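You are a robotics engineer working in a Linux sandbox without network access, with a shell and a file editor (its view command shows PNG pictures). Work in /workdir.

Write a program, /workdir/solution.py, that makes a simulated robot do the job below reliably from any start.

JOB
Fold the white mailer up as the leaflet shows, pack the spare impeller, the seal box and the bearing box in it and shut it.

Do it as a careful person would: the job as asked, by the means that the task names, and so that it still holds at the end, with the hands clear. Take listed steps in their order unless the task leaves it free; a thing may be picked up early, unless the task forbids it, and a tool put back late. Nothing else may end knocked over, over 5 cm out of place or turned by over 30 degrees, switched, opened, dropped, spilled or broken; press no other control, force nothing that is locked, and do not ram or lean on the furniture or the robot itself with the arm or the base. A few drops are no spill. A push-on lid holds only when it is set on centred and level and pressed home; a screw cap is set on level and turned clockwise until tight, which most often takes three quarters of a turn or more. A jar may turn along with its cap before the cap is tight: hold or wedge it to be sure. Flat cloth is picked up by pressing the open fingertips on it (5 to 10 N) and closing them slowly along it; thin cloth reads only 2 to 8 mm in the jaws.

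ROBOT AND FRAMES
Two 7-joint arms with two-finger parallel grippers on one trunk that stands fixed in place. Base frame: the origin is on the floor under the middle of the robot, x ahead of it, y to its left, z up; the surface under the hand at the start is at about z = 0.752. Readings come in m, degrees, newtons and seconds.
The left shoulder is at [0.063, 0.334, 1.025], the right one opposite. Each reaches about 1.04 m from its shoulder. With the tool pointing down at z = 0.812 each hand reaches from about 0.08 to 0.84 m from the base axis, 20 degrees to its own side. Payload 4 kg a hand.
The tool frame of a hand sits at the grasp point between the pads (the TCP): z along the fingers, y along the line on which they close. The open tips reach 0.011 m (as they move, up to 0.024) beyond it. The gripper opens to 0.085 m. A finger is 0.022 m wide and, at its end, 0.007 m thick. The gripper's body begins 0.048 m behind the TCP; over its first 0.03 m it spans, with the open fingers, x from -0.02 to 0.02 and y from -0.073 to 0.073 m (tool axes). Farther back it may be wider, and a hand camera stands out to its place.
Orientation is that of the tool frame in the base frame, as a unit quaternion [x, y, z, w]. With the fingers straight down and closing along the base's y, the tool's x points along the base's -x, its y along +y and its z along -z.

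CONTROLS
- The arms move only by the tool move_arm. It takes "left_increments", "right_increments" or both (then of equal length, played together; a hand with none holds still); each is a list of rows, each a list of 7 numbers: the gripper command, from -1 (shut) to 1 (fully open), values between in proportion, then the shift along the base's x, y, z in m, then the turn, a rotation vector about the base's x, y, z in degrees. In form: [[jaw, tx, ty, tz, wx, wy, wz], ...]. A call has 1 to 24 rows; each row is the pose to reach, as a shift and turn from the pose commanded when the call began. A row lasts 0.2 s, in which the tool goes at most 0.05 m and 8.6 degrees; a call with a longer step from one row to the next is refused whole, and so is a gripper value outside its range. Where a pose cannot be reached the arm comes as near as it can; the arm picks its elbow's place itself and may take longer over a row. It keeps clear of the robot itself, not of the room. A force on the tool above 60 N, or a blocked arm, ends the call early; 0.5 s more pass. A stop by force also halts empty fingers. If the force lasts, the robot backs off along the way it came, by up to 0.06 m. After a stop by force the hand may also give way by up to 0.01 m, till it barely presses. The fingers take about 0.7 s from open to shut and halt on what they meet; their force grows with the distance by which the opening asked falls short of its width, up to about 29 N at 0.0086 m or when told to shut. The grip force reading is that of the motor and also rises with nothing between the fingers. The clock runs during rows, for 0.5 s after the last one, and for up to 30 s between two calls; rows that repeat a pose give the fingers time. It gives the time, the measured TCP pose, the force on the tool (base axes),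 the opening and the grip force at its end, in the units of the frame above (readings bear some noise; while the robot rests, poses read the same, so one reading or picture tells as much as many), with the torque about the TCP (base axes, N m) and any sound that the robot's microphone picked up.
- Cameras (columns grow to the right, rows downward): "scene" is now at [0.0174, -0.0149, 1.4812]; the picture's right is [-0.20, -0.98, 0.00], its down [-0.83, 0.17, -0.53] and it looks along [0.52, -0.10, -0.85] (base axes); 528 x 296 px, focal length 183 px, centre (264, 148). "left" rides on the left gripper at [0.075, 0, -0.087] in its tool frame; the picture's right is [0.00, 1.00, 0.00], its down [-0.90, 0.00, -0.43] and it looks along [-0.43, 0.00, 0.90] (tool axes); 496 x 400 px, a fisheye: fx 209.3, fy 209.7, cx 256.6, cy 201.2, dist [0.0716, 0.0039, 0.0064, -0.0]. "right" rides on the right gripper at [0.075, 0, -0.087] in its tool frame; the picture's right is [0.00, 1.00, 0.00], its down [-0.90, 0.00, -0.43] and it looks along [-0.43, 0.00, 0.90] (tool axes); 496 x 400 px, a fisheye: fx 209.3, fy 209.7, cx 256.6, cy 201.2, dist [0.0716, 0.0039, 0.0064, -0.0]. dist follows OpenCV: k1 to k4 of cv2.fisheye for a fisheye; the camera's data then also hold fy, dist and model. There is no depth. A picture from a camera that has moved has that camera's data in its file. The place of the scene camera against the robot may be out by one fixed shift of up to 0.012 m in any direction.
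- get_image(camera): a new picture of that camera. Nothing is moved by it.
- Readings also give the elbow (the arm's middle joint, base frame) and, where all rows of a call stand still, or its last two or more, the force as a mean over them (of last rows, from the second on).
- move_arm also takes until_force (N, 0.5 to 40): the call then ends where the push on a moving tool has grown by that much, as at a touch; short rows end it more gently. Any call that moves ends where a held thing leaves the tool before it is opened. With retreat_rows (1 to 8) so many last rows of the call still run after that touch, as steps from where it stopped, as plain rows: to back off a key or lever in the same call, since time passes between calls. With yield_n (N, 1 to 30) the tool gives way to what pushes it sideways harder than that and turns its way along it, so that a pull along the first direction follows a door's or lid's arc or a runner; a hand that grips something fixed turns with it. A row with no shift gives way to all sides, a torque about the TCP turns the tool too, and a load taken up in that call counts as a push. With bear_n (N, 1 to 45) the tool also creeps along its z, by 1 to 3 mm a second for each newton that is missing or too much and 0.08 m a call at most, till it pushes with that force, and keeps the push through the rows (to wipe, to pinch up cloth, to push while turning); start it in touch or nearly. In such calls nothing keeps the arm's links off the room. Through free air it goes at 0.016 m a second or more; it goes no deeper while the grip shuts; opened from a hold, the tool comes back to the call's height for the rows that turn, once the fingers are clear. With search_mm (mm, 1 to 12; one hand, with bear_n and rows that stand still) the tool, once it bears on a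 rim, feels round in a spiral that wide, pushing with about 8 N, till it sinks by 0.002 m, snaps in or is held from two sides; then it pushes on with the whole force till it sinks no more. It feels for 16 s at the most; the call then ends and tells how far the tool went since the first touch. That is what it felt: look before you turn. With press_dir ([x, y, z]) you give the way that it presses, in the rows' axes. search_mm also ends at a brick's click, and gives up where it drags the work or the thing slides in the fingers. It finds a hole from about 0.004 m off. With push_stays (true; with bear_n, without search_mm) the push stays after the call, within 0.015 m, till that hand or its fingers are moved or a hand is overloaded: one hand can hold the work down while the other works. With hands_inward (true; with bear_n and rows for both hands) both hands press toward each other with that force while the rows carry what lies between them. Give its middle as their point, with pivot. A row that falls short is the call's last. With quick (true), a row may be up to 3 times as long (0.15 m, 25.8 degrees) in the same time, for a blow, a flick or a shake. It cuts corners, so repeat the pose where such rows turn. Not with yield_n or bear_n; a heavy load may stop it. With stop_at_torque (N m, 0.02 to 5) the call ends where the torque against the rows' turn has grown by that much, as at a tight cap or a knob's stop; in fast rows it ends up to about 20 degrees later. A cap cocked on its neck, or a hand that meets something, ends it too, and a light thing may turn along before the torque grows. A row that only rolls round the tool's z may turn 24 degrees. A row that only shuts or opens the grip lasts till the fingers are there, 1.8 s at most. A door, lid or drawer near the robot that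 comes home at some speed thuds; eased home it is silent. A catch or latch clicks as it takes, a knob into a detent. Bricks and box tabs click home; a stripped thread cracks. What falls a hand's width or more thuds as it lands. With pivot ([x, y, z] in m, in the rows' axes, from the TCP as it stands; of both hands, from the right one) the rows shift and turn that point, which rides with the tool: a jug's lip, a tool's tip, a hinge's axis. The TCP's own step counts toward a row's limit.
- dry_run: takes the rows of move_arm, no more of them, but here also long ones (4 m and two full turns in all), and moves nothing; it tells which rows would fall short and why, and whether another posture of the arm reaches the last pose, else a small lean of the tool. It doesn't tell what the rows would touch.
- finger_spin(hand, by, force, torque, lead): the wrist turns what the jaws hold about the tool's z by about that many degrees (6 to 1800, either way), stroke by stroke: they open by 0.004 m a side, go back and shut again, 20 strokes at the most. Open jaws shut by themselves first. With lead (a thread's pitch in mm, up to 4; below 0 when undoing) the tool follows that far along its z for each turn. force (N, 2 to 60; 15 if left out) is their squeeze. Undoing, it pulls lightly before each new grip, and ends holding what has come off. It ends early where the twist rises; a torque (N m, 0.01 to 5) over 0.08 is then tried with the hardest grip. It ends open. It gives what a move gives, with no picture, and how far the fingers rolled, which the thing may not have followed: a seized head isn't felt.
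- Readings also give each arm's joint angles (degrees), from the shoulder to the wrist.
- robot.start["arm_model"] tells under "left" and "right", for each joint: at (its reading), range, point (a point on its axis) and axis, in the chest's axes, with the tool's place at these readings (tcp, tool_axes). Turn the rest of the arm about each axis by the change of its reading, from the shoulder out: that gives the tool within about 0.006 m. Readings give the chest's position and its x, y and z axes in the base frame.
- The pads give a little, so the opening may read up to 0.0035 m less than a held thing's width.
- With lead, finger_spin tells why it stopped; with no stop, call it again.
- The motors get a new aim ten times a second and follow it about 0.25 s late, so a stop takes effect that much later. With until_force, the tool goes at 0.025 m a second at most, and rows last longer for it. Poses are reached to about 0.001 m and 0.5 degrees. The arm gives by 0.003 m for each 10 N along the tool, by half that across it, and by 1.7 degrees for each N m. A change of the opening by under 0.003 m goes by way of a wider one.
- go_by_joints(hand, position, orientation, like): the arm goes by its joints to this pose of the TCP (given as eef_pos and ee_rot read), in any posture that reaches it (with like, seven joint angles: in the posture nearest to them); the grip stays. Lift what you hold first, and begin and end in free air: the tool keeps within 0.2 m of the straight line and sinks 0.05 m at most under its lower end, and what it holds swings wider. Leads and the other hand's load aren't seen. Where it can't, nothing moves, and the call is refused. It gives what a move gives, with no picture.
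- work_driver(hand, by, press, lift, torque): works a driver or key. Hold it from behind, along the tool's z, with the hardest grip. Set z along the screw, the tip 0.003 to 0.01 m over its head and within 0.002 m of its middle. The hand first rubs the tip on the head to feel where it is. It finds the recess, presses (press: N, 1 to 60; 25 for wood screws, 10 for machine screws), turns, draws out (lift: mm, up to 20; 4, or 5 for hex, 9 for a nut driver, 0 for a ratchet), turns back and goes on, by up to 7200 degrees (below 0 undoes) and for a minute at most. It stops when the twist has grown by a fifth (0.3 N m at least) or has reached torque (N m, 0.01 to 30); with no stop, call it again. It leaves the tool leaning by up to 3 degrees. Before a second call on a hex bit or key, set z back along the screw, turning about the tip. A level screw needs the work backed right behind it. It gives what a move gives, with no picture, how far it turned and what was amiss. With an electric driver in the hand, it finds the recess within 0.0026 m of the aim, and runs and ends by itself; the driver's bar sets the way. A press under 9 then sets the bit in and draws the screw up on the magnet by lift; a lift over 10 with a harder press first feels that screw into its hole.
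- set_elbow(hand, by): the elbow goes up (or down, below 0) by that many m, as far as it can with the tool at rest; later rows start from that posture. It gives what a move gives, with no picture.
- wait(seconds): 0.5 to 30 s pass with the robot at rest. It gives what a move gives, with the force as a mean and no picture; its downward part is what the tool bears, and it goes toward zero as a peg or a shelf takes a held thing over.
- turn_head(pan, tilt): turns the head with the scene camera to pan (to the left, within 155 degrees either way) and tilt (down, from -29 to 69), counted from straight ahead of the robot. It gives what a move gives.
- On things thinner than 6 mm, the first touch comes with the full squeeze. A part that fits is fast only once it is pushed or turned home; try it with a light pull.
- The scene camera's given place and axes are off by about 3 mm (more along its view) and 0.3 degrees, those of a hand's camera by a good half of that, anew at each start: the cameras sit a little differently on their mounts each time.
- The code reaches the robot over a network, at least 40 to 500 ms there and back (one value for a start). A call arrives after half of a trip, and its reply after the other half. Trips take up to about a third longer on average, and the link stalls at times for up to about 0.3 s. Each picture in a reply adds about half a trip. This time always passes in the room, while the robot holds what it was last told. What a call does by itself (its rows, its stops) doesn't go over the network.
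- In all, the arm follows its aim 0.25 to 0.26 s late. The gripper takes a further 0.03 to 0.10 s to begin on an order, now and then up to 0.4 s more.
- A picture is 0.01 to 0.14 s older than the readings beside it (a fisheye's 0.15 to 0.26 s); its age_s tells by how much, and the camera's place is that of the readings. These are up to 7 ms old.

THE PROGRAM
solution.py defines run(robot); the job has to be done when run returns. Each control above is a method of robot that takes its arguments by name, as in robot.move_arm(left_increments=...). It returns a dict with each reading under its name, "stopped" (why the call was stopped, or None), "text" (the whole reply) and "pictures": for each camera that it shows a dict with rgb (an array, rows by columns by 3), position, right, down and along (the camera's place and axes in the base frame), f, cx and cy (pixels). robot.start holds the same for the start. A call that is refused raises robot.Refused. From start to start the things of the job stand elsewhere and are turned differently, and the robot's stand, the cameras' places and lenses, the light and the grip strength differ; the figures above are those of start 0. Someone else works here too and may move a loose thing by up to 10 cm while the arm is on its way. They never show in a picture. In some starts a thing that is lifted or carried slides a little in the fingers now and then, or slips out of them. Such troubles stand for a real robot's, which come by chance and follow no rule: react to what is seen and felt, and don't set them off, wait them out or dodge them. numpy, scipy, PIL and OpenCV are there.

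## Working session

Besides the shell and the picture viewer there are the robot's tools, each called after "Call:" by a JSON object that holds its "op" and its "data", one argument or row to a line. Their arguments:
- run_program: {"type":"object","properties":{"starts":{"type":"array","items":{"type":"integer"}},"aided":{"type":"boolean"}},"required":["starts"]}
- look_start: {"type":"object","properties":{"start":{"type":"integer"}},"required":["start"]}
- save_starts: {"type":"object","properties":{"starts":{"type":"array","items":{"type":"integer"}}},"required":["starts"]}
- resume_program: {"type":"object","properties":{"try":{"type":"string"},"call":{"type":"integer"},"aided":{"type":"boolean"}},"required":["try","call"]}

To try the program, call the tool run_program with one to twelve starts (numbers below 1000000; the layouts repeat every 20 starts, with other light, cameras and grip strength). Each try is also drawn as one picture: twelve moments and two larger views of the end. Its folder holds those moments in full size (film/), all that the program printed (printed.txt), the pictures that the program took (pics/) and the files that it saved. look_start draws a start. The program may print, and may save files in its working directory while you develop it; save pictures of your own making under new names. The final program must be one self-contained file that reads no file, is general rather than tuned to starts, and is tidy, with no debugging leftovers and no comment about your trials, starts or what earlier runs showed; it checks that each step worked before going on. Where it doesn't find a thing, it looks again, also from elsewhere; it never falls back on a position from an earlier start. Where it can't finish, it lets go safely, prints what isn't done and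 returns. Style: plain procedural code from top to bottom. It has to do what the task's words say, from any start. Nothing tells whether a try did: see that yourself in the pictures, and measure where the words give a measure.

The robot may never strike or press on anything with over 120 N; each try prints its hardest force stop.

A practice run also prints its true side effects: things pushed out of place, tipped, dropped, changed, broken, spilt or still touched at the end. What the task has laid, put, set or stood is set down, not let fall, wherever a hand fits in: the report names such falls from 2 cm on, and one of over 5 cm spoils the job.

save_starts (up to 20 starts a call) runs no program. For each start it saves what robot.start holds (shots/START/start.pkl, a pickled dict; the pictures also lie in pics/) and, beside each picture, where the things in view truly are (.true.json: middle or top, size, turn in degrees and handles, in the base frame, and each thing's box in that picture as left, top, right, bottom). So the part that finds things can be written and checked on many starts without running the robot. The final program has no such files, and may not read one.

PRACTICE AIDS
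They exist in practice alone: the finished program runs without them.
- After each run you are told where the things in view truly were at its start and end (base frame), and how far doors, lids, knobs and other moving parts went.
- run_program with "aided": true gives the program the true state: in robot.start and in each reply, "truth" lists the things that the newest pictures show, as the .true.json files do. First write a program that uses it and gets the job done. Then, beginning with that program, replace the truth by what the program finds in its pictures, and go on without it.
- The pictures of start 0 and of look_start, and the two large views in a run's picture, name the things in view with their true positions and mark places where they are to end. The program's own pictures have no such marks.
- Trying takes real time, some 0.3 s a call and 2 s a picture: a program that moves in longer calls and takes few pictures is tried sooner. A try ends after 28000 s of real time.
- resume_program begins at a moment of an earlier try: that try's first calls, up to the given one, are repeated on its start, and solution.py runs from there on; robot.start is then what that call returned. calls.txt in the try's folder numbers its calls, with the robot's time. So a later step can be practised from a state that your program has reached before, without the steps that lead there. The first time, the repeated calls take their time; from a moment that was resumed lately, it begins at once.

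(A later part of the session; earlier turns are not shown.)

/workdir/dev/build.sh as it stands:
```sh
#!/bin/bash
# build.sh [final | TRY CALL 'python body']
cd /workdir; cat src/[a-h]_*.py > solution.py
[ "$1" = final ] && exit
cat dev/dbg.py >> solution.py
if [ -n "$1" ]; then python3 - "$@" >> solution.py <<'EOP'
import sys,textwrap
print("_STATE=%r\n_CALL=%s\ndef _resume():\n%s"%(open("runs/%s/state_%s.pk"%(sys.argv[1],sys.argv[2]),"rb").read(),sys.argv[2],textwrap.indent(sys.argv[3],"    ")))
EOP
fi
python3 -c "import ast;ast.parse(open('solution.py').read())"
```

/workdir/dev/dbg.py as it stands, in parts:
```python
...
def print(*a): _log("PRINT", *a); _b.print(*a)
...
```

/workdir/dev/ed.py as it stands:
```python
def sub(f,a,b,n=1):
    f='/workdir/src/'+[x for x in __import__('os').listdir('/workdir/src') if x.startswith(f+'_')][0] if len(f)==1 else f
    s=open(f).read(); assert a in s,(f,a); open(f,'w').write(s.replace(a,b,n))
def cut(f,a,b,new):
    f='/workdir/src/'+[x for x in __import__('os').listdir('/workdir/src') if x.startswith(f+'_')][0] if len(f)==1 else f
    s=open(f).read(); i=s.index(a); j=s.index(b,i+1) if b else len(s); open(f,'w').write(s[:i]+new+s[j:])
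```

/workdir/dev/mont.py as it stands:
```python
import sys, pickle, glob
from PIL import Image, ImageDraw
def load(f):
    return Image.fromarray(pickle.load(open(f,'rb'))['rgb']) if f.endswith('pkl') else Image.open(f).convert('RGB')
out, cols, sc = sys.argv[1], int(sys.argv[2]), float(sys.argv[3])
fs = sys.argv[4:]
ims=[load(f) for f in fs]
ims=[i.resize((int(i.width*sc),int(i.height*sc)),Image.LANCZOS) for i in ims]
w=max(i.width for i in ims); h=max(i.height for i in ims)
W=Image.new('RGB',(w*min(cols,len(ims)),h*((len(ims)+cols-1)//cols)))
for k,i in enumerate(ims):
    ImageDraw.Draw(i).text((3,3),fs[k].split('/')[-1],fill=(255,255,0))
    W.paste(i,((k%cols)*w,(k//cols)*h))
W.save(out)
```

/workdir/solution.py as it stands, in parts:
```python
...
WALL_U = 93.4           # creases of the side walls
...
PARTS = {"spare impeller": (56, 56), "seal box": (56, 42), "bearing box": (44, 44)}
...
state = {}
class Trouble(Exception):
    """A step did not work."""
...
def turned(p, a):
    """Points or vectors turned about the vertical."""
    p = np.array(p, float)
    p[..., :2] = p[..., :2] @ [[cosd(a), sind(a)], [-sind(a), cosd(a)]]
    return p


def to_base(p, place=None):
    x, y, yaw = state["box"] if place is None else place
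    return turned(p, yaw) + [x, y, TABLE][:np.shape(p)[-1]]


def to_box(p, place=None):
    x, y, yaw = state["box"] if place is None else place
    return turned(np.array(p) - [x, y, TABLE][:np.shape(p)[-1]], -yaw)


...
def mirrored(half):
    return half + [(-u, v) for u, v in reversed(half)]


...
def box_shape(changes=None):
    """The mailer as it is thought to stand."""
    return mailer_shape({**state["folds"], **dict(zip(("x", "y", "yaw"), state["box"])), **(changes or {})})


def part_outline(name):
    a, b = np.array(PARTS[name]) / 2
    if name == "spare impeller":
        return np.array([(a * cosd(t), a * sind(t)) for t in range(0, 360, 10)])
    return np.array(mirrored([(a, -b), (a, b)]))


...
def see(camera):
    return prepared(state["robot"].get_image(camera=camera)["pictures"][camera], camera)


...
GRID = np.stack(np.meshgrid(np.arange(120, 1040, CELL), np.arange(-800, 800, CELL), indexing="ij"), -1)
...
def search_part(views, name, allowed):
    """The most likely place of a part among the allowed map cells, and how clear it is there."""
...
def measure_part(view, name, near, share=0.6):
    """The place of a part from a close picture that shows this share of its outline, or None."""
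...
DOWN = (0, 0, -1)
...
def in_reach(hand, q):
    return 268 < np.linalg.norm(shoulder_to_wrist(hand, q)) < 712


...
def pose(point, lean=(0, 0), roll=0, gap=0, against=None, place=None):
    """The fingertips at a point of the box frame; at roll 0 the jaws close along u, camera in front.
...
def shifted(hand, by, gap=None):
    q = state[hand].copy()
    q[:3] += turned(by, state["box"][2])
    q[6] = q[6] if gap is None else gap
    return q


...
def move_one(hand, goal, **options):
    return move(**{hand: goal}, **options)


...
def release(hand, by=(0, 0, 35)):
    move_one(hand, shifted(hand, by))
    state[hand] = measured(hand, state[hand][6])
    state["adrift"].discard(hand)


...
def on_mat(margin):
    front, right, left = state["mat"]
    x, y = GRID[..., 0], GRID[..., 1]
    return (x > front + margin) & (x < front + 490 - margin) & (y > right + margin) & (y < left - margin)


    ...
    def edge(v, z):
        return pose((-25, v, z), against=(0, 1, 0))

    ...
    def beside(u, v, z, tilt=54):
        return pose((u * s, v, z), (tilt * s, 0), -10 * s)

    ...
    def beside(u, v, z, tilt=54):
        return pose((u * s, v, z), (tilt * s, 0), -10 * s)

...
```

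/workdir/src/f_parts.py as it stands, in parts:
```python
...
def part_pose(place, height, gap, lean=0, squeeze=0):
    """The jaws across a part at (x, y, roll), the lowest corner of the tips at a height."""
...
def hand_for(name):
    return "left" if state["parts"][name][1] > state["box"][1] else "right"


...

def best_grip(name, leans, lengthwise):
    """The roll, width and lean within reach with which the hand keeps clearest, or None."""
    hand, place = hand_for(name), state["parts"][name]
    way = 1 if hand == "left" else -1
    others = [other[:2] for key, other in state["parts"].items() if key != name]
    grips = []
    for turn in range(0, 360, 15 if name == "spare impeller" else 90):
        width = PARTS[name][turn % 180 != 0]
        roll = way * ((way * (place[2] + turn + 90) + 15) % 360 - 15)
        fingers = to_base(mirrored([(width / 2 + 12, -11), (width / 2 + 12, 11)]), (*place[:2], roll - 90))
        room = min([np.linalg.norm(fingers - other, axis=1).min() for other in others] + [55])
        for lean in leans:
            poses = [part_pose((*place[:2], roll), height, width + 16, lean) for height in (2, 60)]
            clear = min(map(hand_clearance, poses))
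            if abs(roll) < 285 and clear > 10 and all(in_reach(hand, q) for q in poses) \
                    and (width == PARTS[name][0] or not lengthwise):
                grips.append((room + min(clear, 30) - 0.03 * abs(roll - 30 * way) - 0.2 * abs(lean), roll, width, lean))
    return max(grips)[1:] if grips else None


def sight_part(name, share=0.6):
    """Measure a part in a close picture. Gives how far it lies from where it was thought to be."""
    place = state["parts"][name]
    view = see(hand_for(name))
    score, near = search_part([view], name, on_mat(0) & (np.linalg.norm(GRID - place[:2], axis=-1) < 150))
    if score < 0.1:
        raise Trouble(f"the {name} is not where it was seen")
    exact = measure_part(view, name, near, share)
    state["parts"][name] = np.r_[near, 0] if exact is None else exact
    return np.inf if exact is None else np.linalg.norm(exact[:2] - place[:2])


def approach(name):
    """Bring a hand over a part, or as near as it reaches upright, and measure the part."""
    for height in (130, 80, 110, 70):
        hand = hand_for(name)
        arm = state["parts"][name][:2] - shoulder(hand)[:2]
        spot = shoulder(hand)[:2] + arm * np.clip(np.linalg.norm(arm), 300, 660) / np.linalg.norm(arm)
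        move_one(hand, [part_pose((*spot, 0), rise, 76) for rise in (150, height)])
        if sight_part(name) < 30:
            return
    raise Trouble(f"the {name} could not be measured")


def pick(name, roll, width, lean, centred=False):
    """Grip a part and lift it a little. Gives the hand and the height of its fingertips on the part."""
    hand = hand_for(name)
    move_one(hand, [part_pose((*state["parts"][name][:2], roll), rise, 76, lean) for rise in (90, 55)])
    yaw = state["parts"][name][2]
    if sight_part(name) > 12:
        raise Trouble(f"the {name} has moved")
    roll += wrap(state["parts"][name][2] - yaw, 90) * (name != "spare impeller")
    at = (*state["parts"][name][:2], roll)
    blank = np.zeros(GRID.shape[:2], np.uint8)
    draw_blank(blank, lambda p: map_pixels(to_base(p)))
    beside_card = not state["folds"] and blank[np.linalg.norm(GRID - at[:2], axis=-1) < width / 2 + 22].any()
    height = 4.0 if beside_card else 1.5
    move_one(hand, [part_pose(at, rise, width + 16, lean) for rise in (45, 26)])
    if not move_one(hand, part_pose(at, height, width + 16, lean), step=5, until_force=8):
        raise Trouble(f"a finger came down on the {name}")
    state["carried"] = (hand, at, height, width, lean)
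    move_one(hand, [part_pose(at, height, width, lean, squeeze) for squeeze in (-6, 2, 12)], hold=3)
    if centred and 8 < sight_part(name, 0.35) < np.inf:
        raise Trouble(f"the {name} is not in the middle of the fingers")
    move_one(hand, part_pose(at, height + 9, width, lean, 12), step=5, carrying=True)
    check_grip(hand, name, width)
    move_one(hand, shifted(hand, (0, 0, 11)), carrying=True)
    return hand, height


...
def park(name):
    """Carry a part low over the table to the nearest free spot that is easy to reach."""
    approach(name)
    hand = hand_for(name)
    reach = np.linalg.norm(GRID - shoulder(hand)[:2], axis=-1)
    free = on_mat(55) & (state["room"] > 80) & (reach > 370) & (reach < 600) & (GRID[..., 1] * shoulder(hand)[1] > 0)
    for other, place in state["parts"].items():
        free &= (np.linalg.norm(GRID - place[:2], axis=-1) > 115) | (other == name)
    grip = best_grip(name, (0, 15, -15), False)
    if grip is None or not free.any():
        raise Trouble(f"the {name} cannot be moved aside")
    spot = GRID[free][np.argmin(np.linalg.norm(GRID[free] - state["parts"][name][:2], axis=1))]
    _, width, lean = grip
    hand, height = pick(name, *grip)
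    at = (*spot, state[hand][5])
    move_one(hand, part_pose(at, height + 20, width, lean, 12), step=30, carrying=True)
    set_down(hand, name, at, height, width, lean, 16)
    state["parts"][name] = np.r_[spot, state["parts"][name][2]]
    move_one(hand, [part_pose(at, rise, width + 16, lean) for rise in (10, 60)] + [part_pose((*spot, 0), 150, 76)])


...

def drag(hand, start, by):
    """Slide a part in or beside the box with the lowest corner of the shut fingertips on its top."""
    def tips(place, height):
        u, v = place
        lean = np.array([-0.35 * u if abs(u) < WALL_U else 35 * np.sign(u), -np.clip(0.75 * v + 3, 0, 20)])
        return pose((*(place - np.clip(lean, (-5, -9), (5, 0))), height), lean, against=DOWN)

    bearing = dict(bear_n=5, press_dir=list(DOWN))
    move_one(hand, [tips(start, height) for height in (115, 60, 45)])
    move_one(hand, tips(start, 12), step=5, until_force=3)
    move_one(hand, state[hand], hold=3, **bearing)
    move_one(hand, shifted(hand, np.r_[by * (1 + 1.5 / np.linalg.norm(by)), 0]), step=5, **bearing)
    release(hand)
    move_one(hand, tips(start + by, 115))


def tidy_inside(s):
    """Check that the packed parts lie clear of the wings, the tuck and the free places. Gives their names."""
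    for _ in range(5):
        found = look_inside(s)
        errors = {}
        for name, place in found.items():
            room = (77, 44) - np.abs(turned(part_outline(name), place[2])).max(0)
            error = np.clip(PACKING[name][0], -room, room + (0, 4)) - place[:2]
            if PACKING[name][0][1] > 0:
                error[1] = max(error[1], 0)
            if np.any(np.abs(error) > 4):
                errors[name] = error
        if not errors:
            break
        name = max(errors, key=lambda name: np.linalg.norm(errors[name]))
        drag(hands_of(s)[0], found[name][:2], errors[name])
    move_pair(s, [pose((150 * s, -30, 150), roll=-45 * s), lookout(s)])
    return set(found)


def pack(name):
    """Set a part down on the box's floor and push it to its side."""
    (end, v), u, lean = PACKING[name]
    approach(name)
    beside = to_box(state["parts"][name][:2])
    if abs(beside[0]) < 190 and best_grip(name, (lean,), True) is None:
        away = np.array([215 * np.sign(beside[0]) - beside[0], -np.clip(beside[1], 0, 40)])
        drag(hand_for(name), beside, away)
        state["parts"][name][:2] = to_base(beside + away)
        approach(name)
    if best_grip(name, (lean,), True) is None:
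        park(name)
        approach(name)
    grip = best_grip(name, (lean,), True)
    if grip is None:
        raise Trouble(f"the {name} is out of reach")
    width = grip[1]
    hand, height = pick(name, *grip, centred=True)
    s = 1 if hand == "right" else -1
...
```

```bash
cd /workdir && cat src/d_motion.py
```

```text
# ---------------------------------------------------------------- moving
# A hand's pose is [fingertips x, y, z, lean toward x, toward y, roll, opening] in the base frame.

UPRIGHT = Rotation.from_quat([0, 1, 0, 0])
DOWN = (0, 0, -1)


def hands_of(s):
    """The hand on side s and the other one."""
    return ("right", "left")[::s]


def tip_length(gap):
    """How far the fingertips reach beyond the TCP at an opening."""
    return (np.sqrt(57.1 ** 2 - (gap / 2 - 5) ** 2) - 43) * 0.94 + 11


def attitude(q):
    lean = Rotation.from_rotvec([-q[4], q[3], 0], degrees=True)
    return lean * Rotation.from_euler("z", q[5], degrees=True) * UPRIGHT


def tcp(q):
    return q[:3] - attitude(q).apply([0, 0, tip_length(q[6])])


def shoulder(hand):
    return np.array([60.0, 335.0 if hand == "left" else -335.0, 1025.0])


def shoulder_to_wrist(hand, q):
    return tcp(q) - attitude(q).apply([0, 0, 309.5]) - shoulder(hand)


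def in_reach(hand, q):
    return 268 < np.linalg.norm(shoulder_to_wrist(hand, q)) < 712


def eased(hand, q):
    """A pose leaned about its fingertips as far as it takes to keep the arm from its full stretch or fold."""
    q = np.array(q, float)
    for _ in range(8):
        arm = shoulder_to_wrist(hand, q)
        excess = np.linalg.norm(arm) - np.clip(np.linalg.norm(arm), 256, 720)
        q[3:5] -= np.clip(excess / 5, -2.5, 2.5) * arm[:2] / np.linalg.norm(arm[:2])
    return q


def as_pose(tips, rotation, gap, near_roll):
    up = -rotation.apply([0, 0, 1])
    lean = up[:2] / (np.hypot(*up[:2]) + 1e-9) * np.degrees(np.arccos(min(up[2], 1)))
    leaning = Rotation.from_rotvec([-lean[1], lean[0], 0], degrees=True)
    roll = (leaning.inv() * rotation * UPRIGHT.inv()).as_rotvec(degrees=True)[2]
    return np.r_[tips, lean, near_roll + wrap(roll - near_roll), gap]


def direction(d):
    return turned(d, state["box"][2]) / np.linalg.norm(d)


def pose(point, lean=(0, 0), roll=0, gap=0, against=None, place=None):
    """The fingertips at a point of the box frame; at roll 0 the jaws close along u, camera in front.

    With against, the corner of the tips that leads in that direction is level with the point.
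    """
    yaw = (state["box"] if place is None else place)[2]
    q = np.r_[to_base(point, place), turned(lean, yaw), roll + yaw + 90, gap]
    if against is not None:
        n = turned(against, yaw) / np.linalg.norm(against)
        local = np.abs(attitude(q).inv().apply(n))
        q[:3] -= n * (11 * local[0] + (7 + gap / 2) * local[1])
    return q


def on_panel(point, normal, lean, roll=0):
    """The shut fingertips pushing a panel along its normal, at a point of its middle plane."""
    normal = np.array(normal)
    return pose(np.array(point) - HALF * normal, lean, roll, against=normal)


def swung(q, pivot, axis, angle):
    """A pose carried round an axis of the box frame."""
    turn = Rotation.from_rotvec(direction(axis) * angle, degrees=True)
    centre = to_base(pivot)
    return as_pose(centre + turn.apply(q[:3] - centre), turn * attitude(q), q[6], q[5])


def shifted(hand, by, gap=None):
    q = state[hand].copy()
    q[:3] += turned(by, state["box"][2])
    q[6] = q[6] if gap is None else gap
    return q


def opening(hand):
    return state["reading"][hand + "_finger_gap"] * 1000


def force(hand):
    return turned(state["reading"][hand + "_ft_force"], -state["box"][2])


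def measured(hand, gap):
    reading = state["reading"]
    rotation = Rotation.from_quat(reading[hand + "_ee_rot"])
    tips = np.array(reading[hand + "_eef_pos"]) * 1000 + rotation.apply([0, 0, tip_length(gap)])
    return as_pose(tips, rotation, gap, state[hand][5] if hand in state else 0)


def tips_at(hand):
    return to_box(measured(hand, np.clip(opening(hand), 0, 85))[:3])


def between(a, b, step, turn):
    """Rows from the poses a to the poses b, none longer than step and turn."""
    def fits(rows):
        return all(np.linalg.norm(tcp(p) - tcp(q)) <= 49
                   and np.degrees((attitude(p) * attitude(q).inv()).magnitude()) <= turn
                   for path in rows.values() for p, q in zip(path, path[1:]))

    n = max(max((np.linalg.norm(b[h][:3] - a[h][:3]) + 0.4 * np.linalg.norm(b[h][3:5] - a[h][3:5])) / step,
                np.linalg.norm(b[h][3:6] - a[h][3:6]) / turn, 1) for h in b)
    n = int(np.ceil(n - 1e-6))
    while not fits({h: np.linspace(a[h], b[h], n + 1) for h in b}):
        n += 1
    return [{h: a[h] + (b[h] - a[h]) * k / n for h in b} for k in range(1, n + 1)]


def send(rows, options):
    """One call of move_arm. Gives the reason for a stop, or None."""
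    increments = {
        hand + "_increments": [
            np.r_[np.clip(row[hand][6] / 42.5 - 1, -1, 1), (tcp(row[hand]) - tcp(state[hand])) / 1000,
                  (attitude(row[hand]) * attitude(state[hand]).inv()).as_rotvec(degrees=True)].tolist()
            for row in rows] for hand in rows[0]}
    reply = state["reading"] = state["robot"].move_arm(**increments, **options)
    state["clicks"] += "heard: click" in reply["text"]
    stopped = reply["stopped"]
    for hand, q in rows[-1].items():
        if stopped:
            q = rows[stopped_row(stopped, len(rows)) - 1][hand]
        state[hand] = q
        here = measured(hand, q[6])
        off = np.linalg.norm(here[:3] - q[:3])
        slack = 40 if hand in state["adrift"] else 7 + np.linalg.norm(force(hand))
        if stopped or "bear_n" in options or off > slack:
            state[hand] = here
            state["adrift"].add(hand)
            if not stopped and "bear_n" not in options:
                stopped = f"the {hand} hand fell {off:.0f} mm short"
        elif hand in state["adrift"] and np.linalg.norm(force(hand)) < 3 and q[2] > TABLE + 15:
            state[hand] = here if off > 1.5 else q
            state["adrift"].discard(hand)
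    return stopped


def stopped_row(text, count):
    words = text.replace(":", " ").split()
    number = words[words.index("row") + 1] if "row" in words[:-1] else ""
    return min(int(number), count) if number.isdigit() else count


def move(left=None, right=None, step=45, turn=8.4, hold=0, carrying=False, **options):
    """Take one or both hands through their poses, in step with each other.

    Gives False where a touch that was asked for ended the move.
    """
    goals = {hand: [eased(hand, q) for q in np.atleast_2d(goal)]
             for hand, goal in zip(HANDS, (left, right)) if goal is not None}
    rows = [{hand: state[hand] for hand in goals}]
    for k in range(max(len(goal) for goal in goals.values())):
        rows += between(rows[-1], {hand: goal[min(k, len(goal) - 1)] for hand, goal in goals.items()}, step, turn)
    rows = rows[1:] + rows[-1:] * hold
    for _ in range(60):
        if not rows:
            return True
        stopped = send(rows[:24], options)
        if not stopped:
            rows = rows[24:]
        elif "left the tool" in stopped and not carrying:
            row = stopped_row(stopped, len(rows[:24]))
            rows = between(state, rows[row - 1], step, turn) + rows[row:]
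        elif "until_force" in options and "left the tool" not in stopped:
            return False
        else:
            raise Trouble(stopped)
    raise Trouble("a move kept stopping")


def move_one(hand, goal, **options):
    return move(**{hand: goal}, **options)


def move_pair(s, near=None, far=None, **options):
    """Move the hand on side s (near) and the other one (far)."""
    return move(**dict(zip(hands_of(s), (near, far))), **options)


def settle_arm(hand, q):
    """Go to a pose in free air by the joints, with the elbow up and out."""
    roll = 145 - q[5] if hand == "left" else 145 + q[5]
    q = np.r_[tcp(q) + attitude(q).apply([0, 0, tip_length(state[hand][6])]), q[3:6], state[hand][6]]
    try:
        state["reading"] = state["robot"].go_by_joints(
            hand=hand, position=(tcp(q) / 1000).tolist(), orientation=attitude(q).as_quat().tolist(),
            like=[-10, 30, -50, 88, 22, 76, float(np.clip(roll, -170, 170))])
        state[hand] = q
        state["adrift"].discard(hand)
    except state["robot"].Refused:
        move_one(hand, q)


def pause(seconds):
    state["reading"] = state["robot"].wait(seconds=seconds)


def landing(point, lean, roll=0, gap=0):
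    """An eased descent onto a point."""
    return [pose(np.add(point, (0, 0, rise)), lean, roll, gap, DOWN) for rise in (45, 22, 9, 3, 0)]


def press(hand, newtons, height):
    """Hold the work down with a hand until that hand next moves."""
    move_one(hand, state[hand], hold=3, bear_n=newtons, press_dir=list(DOWN), push_stays=True)
    if abs(tips_at(hand)[2] - height) > 8:
        raise Trouble("the holding hand did not land on the card")


def release(hand, by=(0, 0, 35)):
    move_one(hand, shifted(hand, by))
    state[hand] = measured(hand, state[hand][6])
    state["adrift"].discard(hand)


def pinch(hand, q):
    move_one(hand, q, hold=3)
    check_pinch(hand)


def check_pinch(hand):
    if not 1.0 < opening(hand) < 6.5:
        raise Trouble("the card is not in the fingers")
```

```bash
cd /workdir && sed -n '1,22p;140,202p' src/c_vision.py; ls shots | tr '\n' ' '; python3 dev/mont.py /tmp/m.png 4 0.7 $(for s in 120 121 122 123 124 125 126 127 128 129; do echo runs/058_start$s/pics/006_scene.png; done) $(for s in 130 131 132 133 134 135 136 137 138 139; do echo runs/059_start$s/pics/006_scene.png; done)
```

```text
# ---------------------------------------------------------------- seeing

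def greenness(rgb):
    red, green, blue = cv2.split(rgb)
    return np.minimum(green - red, 2 * (green - blue)) / (red + green + blue + 60) / 0.12


def prepared(picture, camera):
    """A picture balanced on the green mat, with its place in mm and a map that is 1 on the mat."""
    rgb = cv2.GaussianBlur(picture["rgb"].astype(np.float32), (0, 0), 0.7)
    mat = greenness(rgb) > 0.4
    if mat.any():
        rgb *= np.float32([66, 110, 90]) / np.median(rgb[mat], axis=0)
    return dict(picture, camera=camera, rgb=rgb, green=np.clip(greenness(rgb), -0.3, 1.0),
                position=np.array(picture["position"]) * 1000,
                axes=np.array([picture["right"], picture["down"], picture["along"]]))


def see(camera):
    return prepared(state["robot"].get_image(camera=camera)["pictures"][camera], camera)


CELL = 4.0
GRID = np.stack(np.meshgrid(np.arange(120, 1040, CELL), np.arange(-800, 800, CELL), indexing="ij"), -1)


def map_pixels(points):
    return (np.asarray(points)[..., 1::-1] - GRID[0, 0, ::-1]) / CELL


def from_above(view, layer, height=0, grid=GRID):
    """A picture's layer as it lies on a level plane over the table."""
    return sample(view[layer], project(view, np.dstack([grid, np.full(grid.shape[:2], TABLE + height)])))


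def search_mailer(view, folds, yaws):
    """The place where the mailer, folded as given, fills a gap in the mat best."""
    card = 1 - np.clip(from_above(view, "green"), 0, 1)
    card = cv2.copyMakeBorder(card, 100, 100, 100, 100, cv2.BORDER_CONSTANT, value=1)
    x, y, _ = state["box"]
    eye = view["position"]
    best = (-np.inf, None)
    for yaw in yaws:
        shadow = np.zeros((201, 201), np.float32)
        for slab in mailer_shape({**folds, "x": x, "y": y, "yaw": yaw}):
            ray = slab[0, 0] - eye
            flat = eye + ray * (TABLE - eye[2]) / ray[:, 2:]
            cv2.fillPoly(shadow, [np.int32((flat[:, 1::-1] - [y, x]) / CELL * 16 + 1600)], 1, shift=4)
        around = cv2.dilate(shadow, np.ones((13, 13))) - shadow
        score = cv2.matchTemplate(card, shadow / shadow.sum() - around / around.sum(), cv2.TM_CCORR)
        cell = np.unravel_index(np.argmax(score), score.shape)
        if score[cell] > best[0]:
            best = (score[cell], np.r_[GRID[cell], yaw])
    return best[1]


def measure_mat(views):
    """The mat's front edge and its right and left edges."""
    green = np.max([from_above(view, "green") for view in views], axis=0) > 0.6
    green = cv2.morphologyEx(green.astype(np.uint8), cv2.MORPH_OPEN, np.ones((5, 5)))
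    rows = np.flatnonzero(green.sum(1) * CELL > 450)
    if len(rows) < 50:
        raise Trouble("the table is not in view")
    columns = np.flatnonzero(green[rows[0]:rows[0] + 80].mean(0) > 0.4)
    return GRID[rows[0], 0, 0], GRID[0, columns[0], 1], GRID[0, columns[-1], 1]


def part_colour(view, name):
    """How much each pixel has a part's own colour, from 0 to 1."""
    red, green, blue = cv2.split(view["rgb"])
    if name == "bearing box":
        strength = red - 1.2 * green - 2 * np.maximum(0, green - blue)
    elif name == "seal box":
        strength = blue - 1.15 * green
    else:
        brassy = 3 * np.minimum(red - 0.95 * green, 1.9 * green - red)
        strength = np.minimum(np.minimum(red, green) - 1.5 * blue, brassy)
    return np.clip(strength / (red + green + blue + 30) / 0.08, 0, 1)


def disc(radius):
    n = int(np.ceil(radius))
    return np.float32(np.hypot(*np.mgrid[-n:n + 1, -n:n + 1]) <= radius)


0 1 10 11 12 13 14 15 16 17 18 19 2 3 4 5 6 7 8 9 Traceback (most recent call last):
  File "/workdir/dev/mont.py", line 7, in <module>
    ims=[load(f) for f in fs]
         ~~~~^^^
  File "/workdir/dev/mont.py", line 4, in load
    return Image.fromarray(pickle.load(open(f,'rb'))['rgb']) if f.endswith('pkl') else Image.open(f).convert('RGB')
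                                                                                       ~~~~~~~~~~^^^
    fp = builtins.open(filename, "rb")
FileNotFoundError: [Errno 2] No such file or directory: 'runs/058_start125/pics/006_scene.png'
```

View /tmp/m.png

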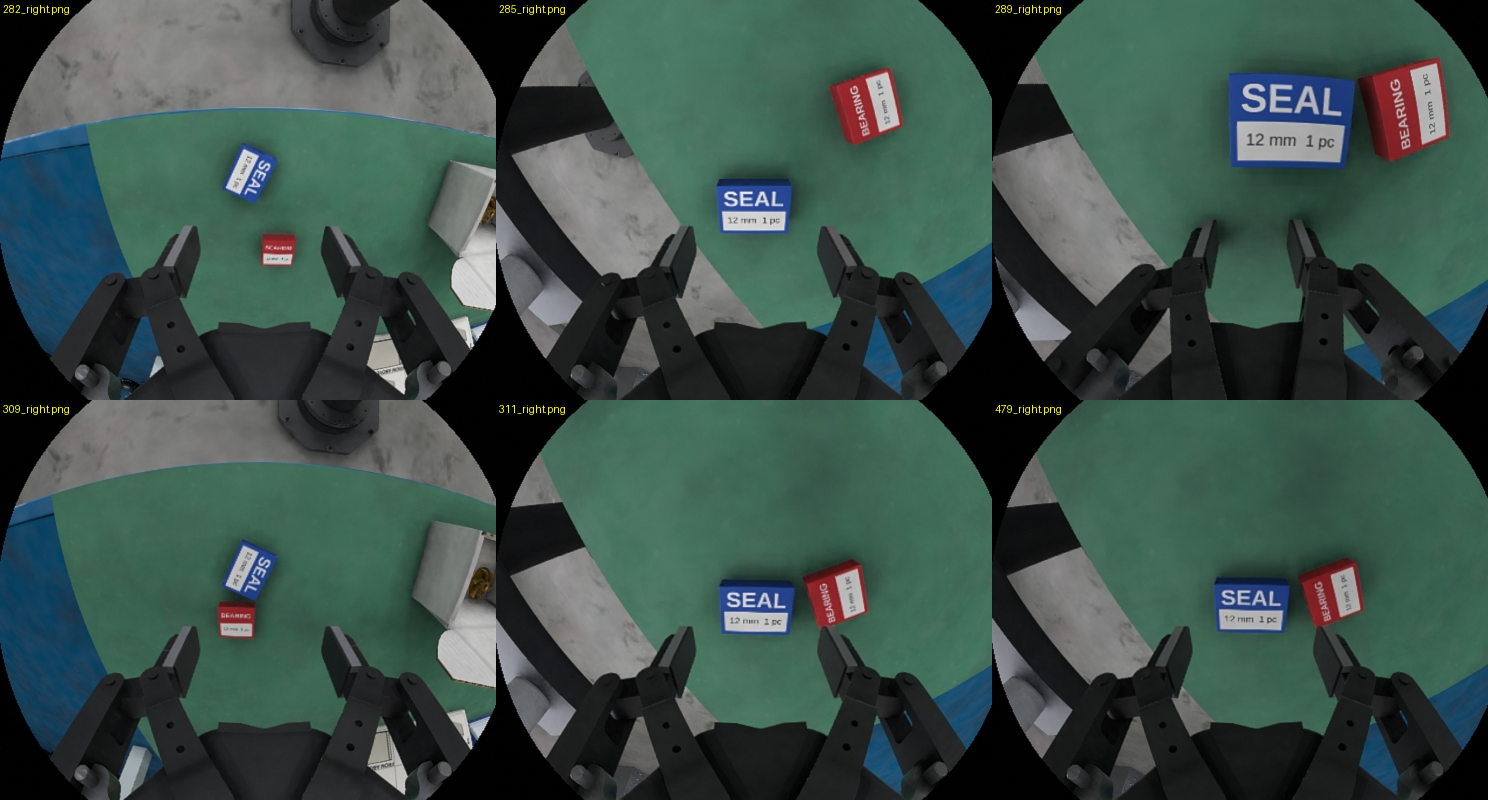

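```bash
cd /workdir && python3 dev/mont.py /tmp/m2.png 4 0.7 $(for d in runs/058_start12? runs/059_start13?; do ls $d/pics/*_scene.png | sed -n 2p; done)
```

```text
(no output)
```

View /tmp/m2.png

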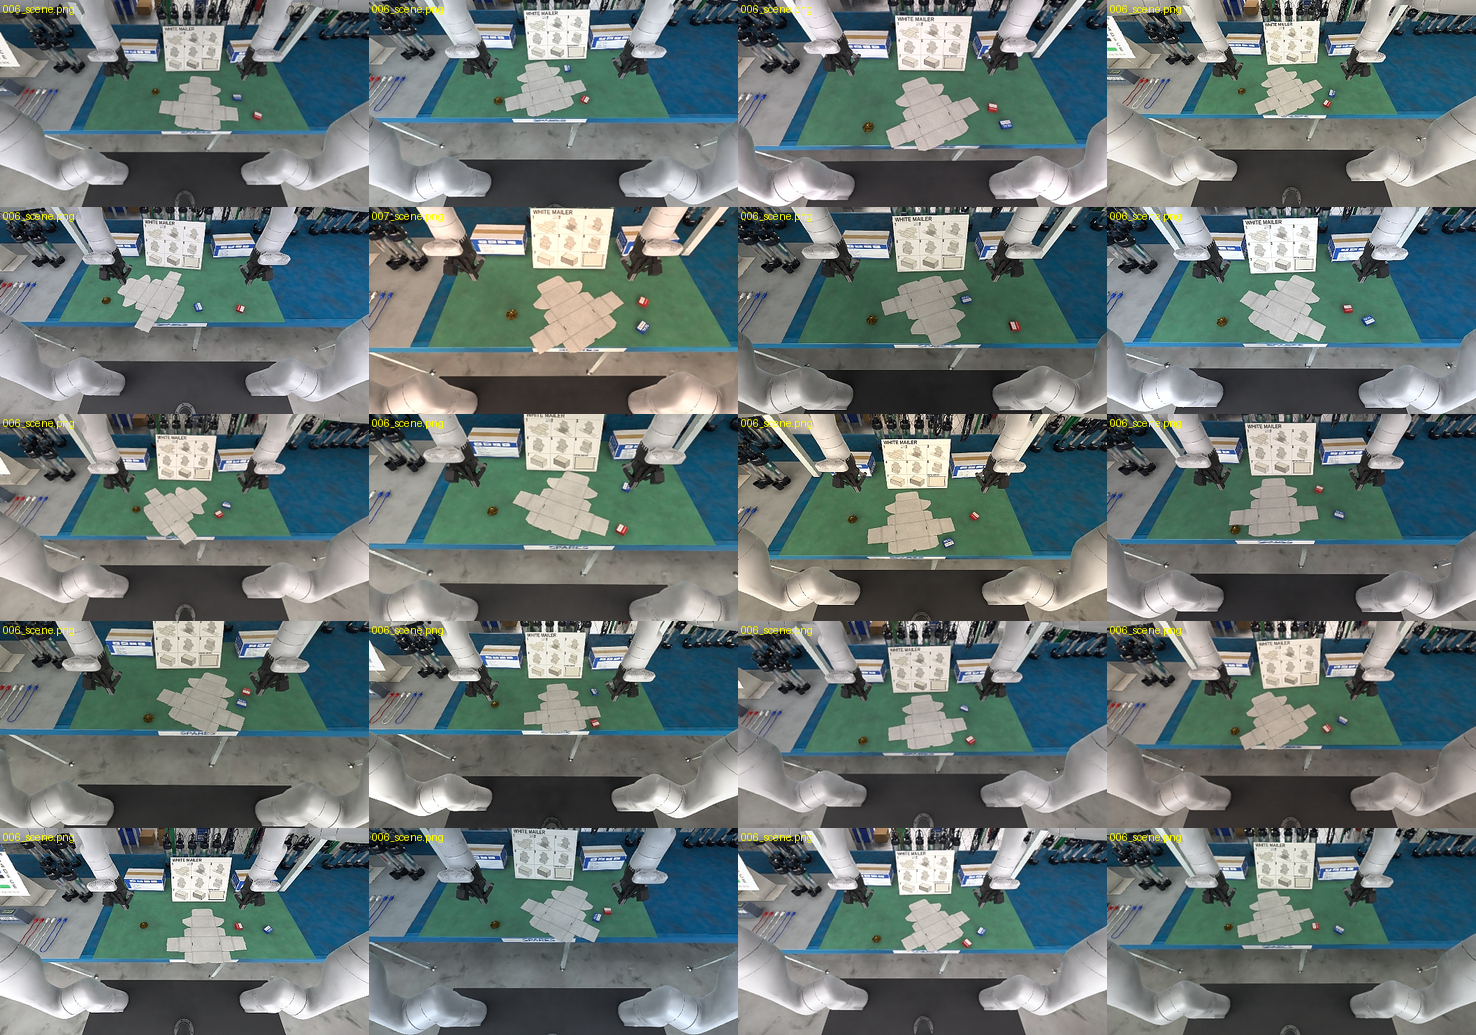

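```bash
cd /workdir && cat > /tmp/p.py <<'EOF'
import sys; sys.path.insert(0,'/workdir/dev')
from ed import *
cut('f','def best_grip','def sight_part','''def finger_room(name, roll, width):
    """How far the fingers, opened round a part, keep from the other parts."""
    corners = mirrored([(width / 2 + out, along) for out in (8, 17) for along in (-15, -5, 5, 15)])
    fingers = to_base(corners, (*state["parts"][name][:2], roll - 90))
    others = [np.float32(to_base(part_outline(key), place)) for key, place in state["parts"].items() if key != name]
    return min([30] + [-cv2.pointPolygonTest(other, tuple(point), True) for other in others for point in fingers])


def best_grip(name, leans, lengthwise):
    """The roll, width and lean within reach with which the hand keeps clearest, or None."""
    hand, place = hand_for(name), state["parts"][name]
    way = 1 if hand == "left" else -1
    grips = []
    for turn in range(0, 360, 15 if name == "spare impeller" else 90):
        width = PARTS[name][turn % 180 != 0]
        roll = way * ((way * (place[2] + turn + 90) + 15) % 360 - 15)
        room = finger_room(name, roll, width)
        if room < 3 or abs(roll) > 285 or (lengthwise and width != PARTS[name][0]):
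            continue
        for lean in leans:
            poses = [part_pose((*place[:2], roll), height, width + 16, lean) for height in (2, 60)]
            clear = min(map(hand_clearance, poses))
            if clear > 10 and all(in_reach(hand, q) for q in poses):
                grips.append((room + min(clear, 30) - 0.03 * abs(roll - 30 * way) - 0.2 * abs(lean), roll, width, lean))
    return max(grips)[1:] if grips else None


''')
sub('f','''def approach(name):
    """Bring a hand over a part, or as near as it reaches upright, and measure the part."""
''','''def sight_neighbours(name):
    """Measure the other parts that lie close to a part."""
    view = see(hand_for(name))
    close = on_mat(12) & (np.linalg.norm(GRID - state["parts"][name][:2], axis=-1) < 110)
    for other in set(state["parts"]) - {name}:
        score, near = search_part([view], other, close)
        exact = measure_part(view, other, near) if score > 0.1 else None
        if exact is not None:
            state["parts"][other] = exact


def approach(name):
    """Bring a hand over a part, or as near as it reaches upright, and measure the part and its neighbours."""
''')
sub('f','''        if sight_part(name) < 30:
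            return
''','''        if sight_part(name) < 30:
            sight_neighbours(name)
            return
''')
# move drag up, before pick
s=open('/workdir/src/f_parts.py').read()
i=s.index('def drag('); j=s.index('def tidy_inside')
s=s[:i]+s[j:]
new='''def drag(hand, start, by):
    """Slide a part with the lowest corner of the shut fingertips on its top; start and by are in the box frame."""
    def tips(place, height):
        if not state["folds"]:
            return part_pose((*to_base(place), 0), height, 0, 5)
        u, v = place
        lean = np.array([-0.35 * u if abs(u) < WALL_U else 35 * np.sign(u), -np.clip(0.75 * v + 3, 0, 20)])
        return pose((*(place - np.clip(lean, (-5, -9), (5, 0))), height), lean, against=DOWN)

    bearing = dict(bear_n=5, press_dir=list(DOWN))
    move_one(hand, [tips(start, height) for height in (115, 60, 45)])
    move_one(hand, tips(start, 12), step=5, until_force=3)
    move_one(hand, state[hand], hold=3, **bearing)
    move_one(hand, shifted(hand, np.r_[by * (1 + 1.5 / np.linalg.norm(by)), 0]), step=5, **bearing)
    release(hand)
    move_one(hand, tips(start + by, 115))


def drag_to(name, goal):
    """Slide a part over the table to a spot and measure it there."""
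    start = to_box(state["parts"][name][:2])
    drag(hand_for(name), start, to_box(goal) - start)
    state["parts"][name][:2] = goal
    approach(name)


def drag_free(name):
    """Slide a part a short way, to where it is farthest from the other parts, the mailer and the mat's edge."""
    front, right, left = state["mat"]
    card = np.concatenate(box_shape(), axis=2)[0, 0, :, :2]
    others = [place[:2] for key, place in state["parts"].items() if key != name]

    def room(spot):
        return min(np.linalg.norm(card - spot, axis=1).min(), *(np.linalg.norm(other - spot) - 25 for other in others),
                   *(spot - (front, right)), *((front + 490, left) - spot))

    drag_to(name, max((state["parts"][name][:2] + turned((40, 0), angle) for angle in range(0, 360, 20)), key=room))


'''
s=s.replace('def pick(',new+'def pick(',1)
open('/workdir/src/f_parts.py','w').write(s)
sub('f','''        raise Trouble(f"a finger came down on the {name}")
''','''        move_one(hand, [part_pose(at, 26, width + 16, lean), part_pose(at, 55, 76, lean)])
        if sight_part(name) < 5:
            drag_free(name)
        raise Trouble(f"a finger came down on something at the {name}")
''')
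sub('f','''    approach(name)
    hand = hand_for(name)
    reach =''','''    leans = (0, 15, -15)
    approach(name)
    if best_grip(name, leans, False) is None:
        drag_free(name)
    hand = hand_for(name)
    reach =''')
sub('f','grip = best_grip(name, (0, 15, -15), False)','grip = best_grip(name, leans, False)')
sub('f','''        away = np.array([215 * np.sign(beside[0]) - beside[0], -np.clip(beside[1], 0, 40)])
        drag(hand_for(name), beside, away)
        state["parts"][name][:2] = to_base(beside + away)
        approach(name)
''','''        drag_to(name, to_base((215 * np.sign(beside[0]), beside[1] - np.clip(beside[1], 0, 40))))
''')
EOF
python3 /tmp/p.py && dev/build.sh && awk 'length>120' src/*.py; cat dev/sum.sh; python3 - <<'EOF'
import sys,pickle,numpy as np
sys.path.insert(0,'/workdir')
import solution as S
S.state.update(box=np.array([531,1,-92.]),folds={},parts={"seal box":np.array([548,-322,-25.]),"bearing box":np.array([612,-339,88.])})
for t in range(0,360,90): print(t,S.finger_room("seal box",-25+t+90,S.PARTS["seal box"][t%180!=0]))
EOF
```

```text
#!/bin/bash
# sum.sh [run number]: short account of each start of a run
cd /workdir; date +%H:%M; n=${1:-$(ls runs | tail -1 | cut -d_ -f1)}
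for d in runs/${n}_*; do echo "## $d: $(grep '^==' $d/log.txt | grep -v END | awk '{print $2}' | sed 's/(.*//; s/fold_//' | tr '\n' ' ')"; grep -h "PRINT\|CRASH\|REFUSED\|== END\|STOP\|TEXT" $d/log.txt | grep -v "fold_side.*left the tool\|_lid.*left the tool\|set_down.*as was asked\|drag.*as was asked\|fold_side.*heard: click'\]$" | cut -c1-${2:-230}; done
0 -4.729368341067496
90 22.090332032008874
180 -4.729368341067496
270 22.090332032008874
```

Call:
{"op": "run_program", "data": {
  "starts": [137],
  "aided": true
}}

```text
start 137: the program ran to its end; ended at 779 s after 377 calls; force stops 0; side effects: none; picture: runs/060_start137/film.png
truly, at the start (base frame, m): white mailer middle [0.559, -0.032, 0.753], turned -120.0 degrees; spare impeller middle [0.512, 0.337, 0.76], turned -50.0 degrees; white mailer inside top [0.563, -0.034, 0.755], turned -120.0 degrees; seal box middle [0.563, -0.266, 0.76], turned -25.0 degrees; bearing box middle [0.612, -0.338, 0.76], turned 88.0 degrees; white mailer left front ear middle [0.539, 0.109, 0.753], turned to -0.0 degrees (shut 90.0, open 0.0); white mailer left wall top middle [0.644, 0.117, 0.753], turned to 0.0 degrees (shut 90.0, open 0.0); white mailer left outer wall middle [0.624, 0.082, 0.753], turned to -0.0 degrees (shut 90.0, open 0.0); white mailer left inner wall middle [0.664, 0.152, 0.753], turned to 0.0 degrees (shut 90.0, open 0.0); white mailer front wall middle [0.482, 0.011, 0.753], turned to -0.0 degrees (shut 90.0, open 0.0); white mailer right inner wall middle [0.455, -0.216, 0.753], turned to 0.0 degrees (shut 90.0, open 0.0); white mailer left back ear middle [0.691, 0.023, 0.753], turned to 0.0 degrees (shut 90.0, open 0.0); white mailer right wall top middle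 [0.475, -0.182, 0.753], turned to 0.0 degrees (shut 90.0, open 0.0); white mailer right outer wall middle [0.495, -0.146, 0.753], turned to -0.0 degrees (shut 90.0, open 0.0); white mailer right back ear middle [0.58, -0.174, 0.753], turned to 0.0 degrees (shut 90.0, open 0.0); white mailer right front ear middle [0.428, -0.087, 0.753], turned to -0.0 degrees (shut 90.0, open 0.0)
truly, at the end (base frame, m): white mailer right wall top middle [0.535, -0.086, 0.828], turned to 90.6 degrees (shut 90.0, open 0.0); white mailer left wall top middle [0.54, 0.094, 0.828], turned to 91.2 degrees (shut 90.0, open 0.0); white mailer right outer wall middle [0.534, -0.09, 0.791], turned to 89.6 degrees (shut 90.0, open 0.0); white mailer left outer wall middle [0.54, 0.097, 0.791], turned to 89.6 degrees (shut 90.0, open 0.0); white mailer right lid wing middle [0.538, -0.078, 0.799], turned to 90.2 degrees (shut 90.0, open 0.0); white mailer right inner wall middle [0.535, -0.082, 0.792], turned to 88.8 degrees (shut 90.0, open 0.0); white mailer left inner wall middle [0.54, 0.09, 0.792], turned to 88.2 degrees (shut 90.0, open 0.0); white mailer lid middle [0.538, 0.004, 0.826], turned to 91.6 degrees (shut 90.0, open 0.0); white mailer back wall middle [0.588, 0.002, 0.791], turned to 91.0 degrees (shut 90.0, open 0.0); white mailer tuck flap middle [0.488, 0.005, 0.79], turned to 88.0 degrees (shut 90.0, open 0.0); white mailer front wall middle [0.485, 0.006, 0.791], turned to 89.3 degrees (shut 90.0, open 0.0); leaflet middle [1.008, 0.059, 0.885], turned -94.0 degrees
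truly, parts that move: white mailer left front ear turns from 90 (shut) to 0 (open) degrees: -0 at the start, -27.9 to 154.9 on the way, 89.5 at the end; white mailer left wall top turns from 90 (shut) to 0 (open) degrees: 0 at the start, 0 to 93.2 on the way, 91.2 at the end; white mailer left outer wall turns from 90 (shut) to 0 (open) degrees: -0 at the start, -0.1 to 90.3 on the way, 89.6 at the end; white mailer left inner wall turns from 90 (shut) to 0 (open) degrees: 0 at the start, 0 to 110.4 on the way, 88.2 at the end; white mailer front wall turns from 90 (shut) to 0 (open) degrees: -0 at the start, -1.8 to 147.1 on the way, 89.3 at the end; white mailer right inner wall turns from 90 (shut) to 0 (open) degrees: 0 at the start, 0 to 102.4 on the way, 88.8 at the end; white mailer left back ear turns from 90 (shut) to 0 (open) degrees: 0 at the start, -27.1 to 156.4 on the way, 89.5 at the end; white mailer right wall top turns from 90 (shut) to 0 (open) degrees: 0 at the start, 0 to 93.3 on the way, 90.6 at the end
trying again, because the spare impeller has moved
the mailer is folded, packed and shut
```

```bash
cd /workdir && grep '^== pack\|^== park\|^== lay' runs/060_start137/log.txt | cut -c1-60; N=$(grep "^== pack('seal" runs/060_start137/log.txt | head -1 | sed 's/.*@\([0-9]*\).*/\1/'); cp runs/060_start137/state_$N.pk runs/059_start137/state_260.pk; dev/build.sh 059_start137 260 'for h in HANDS: state[h] = measured(h, 0)
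state["parts"].pop("seal box")
look()
pack_parts()
print("packed", state["packed"])'
```

```text
== lay_out() @14 
== park('spare impeller',) @22 
== lay_out() @30 
== park('spare impeller',) @38 
== park('seal box',) @52 
== pack('spare impeller',) @230 fw=90 lbe=89 lfe=90 liw=88 l
== pack('seal box',) @260 fw=90 lbe=89 lfe=90 liw=88 low=90 
== pack('bearing box',) @290 fw=90 lbe=89 lfe=90 liw=88 low=
```

Call:
{"op": "resume_program", "data": {
  "try": "059_start137",
  "call": 260,
  "aided": true
}}

```text
start 137: the program ran to its end; ended at 668 s after 83 calls; force stops 0; side effects: none; picture: runs/061_start137/film.png
truly, at the start (base frame, m): white mailer middle [0.559, -0.032, 0.753], turned -120.0 degrees; spare impeller middle [0.512, 0.337, 0.76], turned -50.0 degrees; white mailer inside top [0.563, -0.034, 0.755], turned -120.0 degrees; seal box middle [0.563, -0.266, 0.76], turned -25.0 degrees; bearing box middle [0.612, -0.338, 0.76], turned 88.0 degrees; white mailer left front ear middle [0.539, 0.109, 0.753], turned to -0.0 degrees (shut 90.0, open 0.0); white mailer left wall top middle [0.644, 0.117, 0.753], turned to 0.0 degrees (shut 90.0, open 0.0); white mailer left outer wall middle [0.624, 0.082, 0.753], turned to -0.0 degrees (shut 90.0, open 0.0); white mailer left inner wall middle [0.664, 0.152, 0.753], turned to 0.0 degrees (shut 90.0, open 0.0); white mailer front wall middle [0.482, 0.011, 0.753], turned to -0.0 degrees (shut 90.0, open 0.0); white mailer right inner wall middle [0.455, -0.216, 0.753], turned to 0.0 degrees (shut 90.0, open 0.0); white mailer left back ear middle [0.691, 0.023, 0.753], turned to 0.0 degrees (shut 90.0, open 0.0); white mailer right wall top middle [0.475, -0.182,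 0.753], turned to 0.0 degrees (shut 90.0, open 0.0); white mailer right outer wall middle [0.495, -0.146, 0.753], turned to -0.0 degrees (shut 90.0, open 0.0); white mailer right back ear middle [0.58, -0.174, 0.753], turned to 0.0 degrees (shut 90.0, open 0.0); white mailer right front ear middle [0.428, -0.087, 0.753], turned to -0.0 degrees (shut 90.0, open 0.0)
truly, at the end (base frame, m): white mailer middle [0.532, 0.0, 0.753], turned -92.0 degrees; spare impeller middle [0.554, 0.048, 0.763], turned -88.0 degrees; white mailer inside top [0.536, 0.0, 0.755], turned -92.0 degrees; seal box middle [0.51, -0.048, 0.763], turned 87.0 degrees; bearing box middle [0.556, -0.02, 0.763], turned 88.0 degrees; white mailer right lid wing middle [0.591, -0.112, 0.877], turned to 1.2 degrees (shut 90.0, open 0.0); white mailer left lid wing middle [0.6, 0.107, 0.877], turned to 0.6 degrees (shut 90.0, open 0.0); white mailer right wall top middle [0.528, -0.09, 0.829], turned to 90.0 degrees (shut 90.0, open 0.0); white mailer left wall top middle [0.535, 0.09, 0.828], turned to 91.5 degrees (shut 90.0, open 0.0); white mailer right back ear middle [0.561, -0.092, 0.792], turned to 89.4 degrees (shut 90.0, open 0.0); white mailer left back ear middle [0.568, 0.088, 0.792], turned to 89.4 degrees (shut 90.0, open 0.0); white mailer right outer wall middle [0.528, -0.094, 0.791], turned to 89.6 degrees (shut 90.0, open 0.0); white mailer left outer wall middle [0.536, 0.093, 0.791], turned to 89.6 degrees (shut 90.0, open 0.0); white mailer right inner wall middle [0.528, -0.087, 0.792], turned to 89.4 degrees (shut 90.0, open 0.0); white mailer left inner wall middle [0.535, 0.086, 0.792], turned to 87.9 degrees (shut 90.0, open 0.0); white mailer tuck flap middle [0.604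, -0.003, 0.961], turned to 1.0 degrees (shut 90.0, open 0.0)
truly, parts that move: white mailer left front ear turns from 90 (shut) to 0 (open) degrees: -0 at the start, -27.9 to 155.3 on the way, 89.5 at the end; white mailer left wall top turns from 90 (shut) to 0 (open) degrees: 0 at the start, 0 to 92.6 on the way, 91.5 at the end; white mailer left outer wall turns from 90 (shut) to 0 (open) degrees: -0 at the start, -0.1 to 90.3 on the way, 89.6 at the end; white mailer left inner wall turns from 90 (shut) to 0 (open) degrees: 0 at the start, 0 to 110.8 on the way, 87.9 at the end; white mailer front wall turns from 90 (shut) to 0 (open) degrees: -0 at the start, -2.3 to 147.1 on the way, 89.8 at the end; white mailer right inner wall turns from 90 (shut) to 0 (open) degrees: 0 at the start, 0 to 110.4 on the way, 89.4 at the end; white mailer left back ear turns from 90 (shut) to 0 (open) degrees: 0 at the start, -26.2 to 155.5 on the way, 89.4 at the end; white mailer right wall top turns from 90 (shut) to 0 (open) degrees: 0 at the start, 0 to 92.2 on the way, 90 at the end
packed {'spare impeller', 'seal box', 'bearing box'}
```

```bash
cd /workdir && dev/sum.sh 061 && ls runs | tail -3 && grep -n "PART\|^==" runs/061_start137/log.txt | cut -c1-110 | head -30
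```

```text
01:01
## runs/061_start137: pack park pack 
PRINT packed {'spare impeller', 'seal box', 'bearing box'}
== END lbe=89 liw=88 llw=1 low=90 lwt=92 rbe=89 riw=89 rlw=1 row=90 rwt=90 tf=1 bw=84 rfe=90 lfe=90 fw=90
059_start139
060_start137
061_start137
13:== pack('seal box',) @271 lbe=89 liw=88 llw=1 low=90 lwt=92 rbe=89 riw=89 rlw=1 row=90 rwt=90 tf=1 bw=84 rf
16:   PART seal box moved 10 err(1.3,0.5,1.1)
18:== park('seal box',) @274 lbe=89 liw=88 llw=1 low=90 lwt=92 rbe=89 riw=89 rlw=1 row=90 rwt=90 tf=1 bw=84 rf
21:   PART seal box moved 0 err(1.0,0.5,0.2)
25:   PART seal box moved 0 err(1.3,0.3,0.9)
37:   PART seal box moved 1 err(1.3,-0.1,0.6)
41:   PART seal box moved 1 err(1.3,-0.7,0.3)
46:   PART seal box moved 1 err(0.7,-1.0,0.6)
69:== pack('bearing box',) @318 lbe=89 liw=88 llw=1 low=90 lwt=92 rbe=89 riw=89 rlw=1 row=90 rwt=90 tf=1 bw=84
72:   PART bearing box moved 1 err(2.1,0.2,-89.7)
76:   PART bearing box moved 0 err(2.1,0.2,-89.9)
81:   PART bearing box moved 1 err(1.3,0.7,-89.9)
100:== END lbe=89 liw=88 llw=1 low=90 lwt=92 rbe=89 riw=89 rlw=1 row=90 rwt=90 tf=1 bw=84 rfe=90 lfe=90 fw=90
```

```bash
cd /workdir && dev/build.sh 059_start137 260 'global finger_room
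finger_room = lambda *a: 30
for h in HANDS: state[h] = measured(h, 0)
state["parts"].pop("seal box")
look()
pack_parts()
print("packed", state["packed"])'
```

```text
(no output)
```

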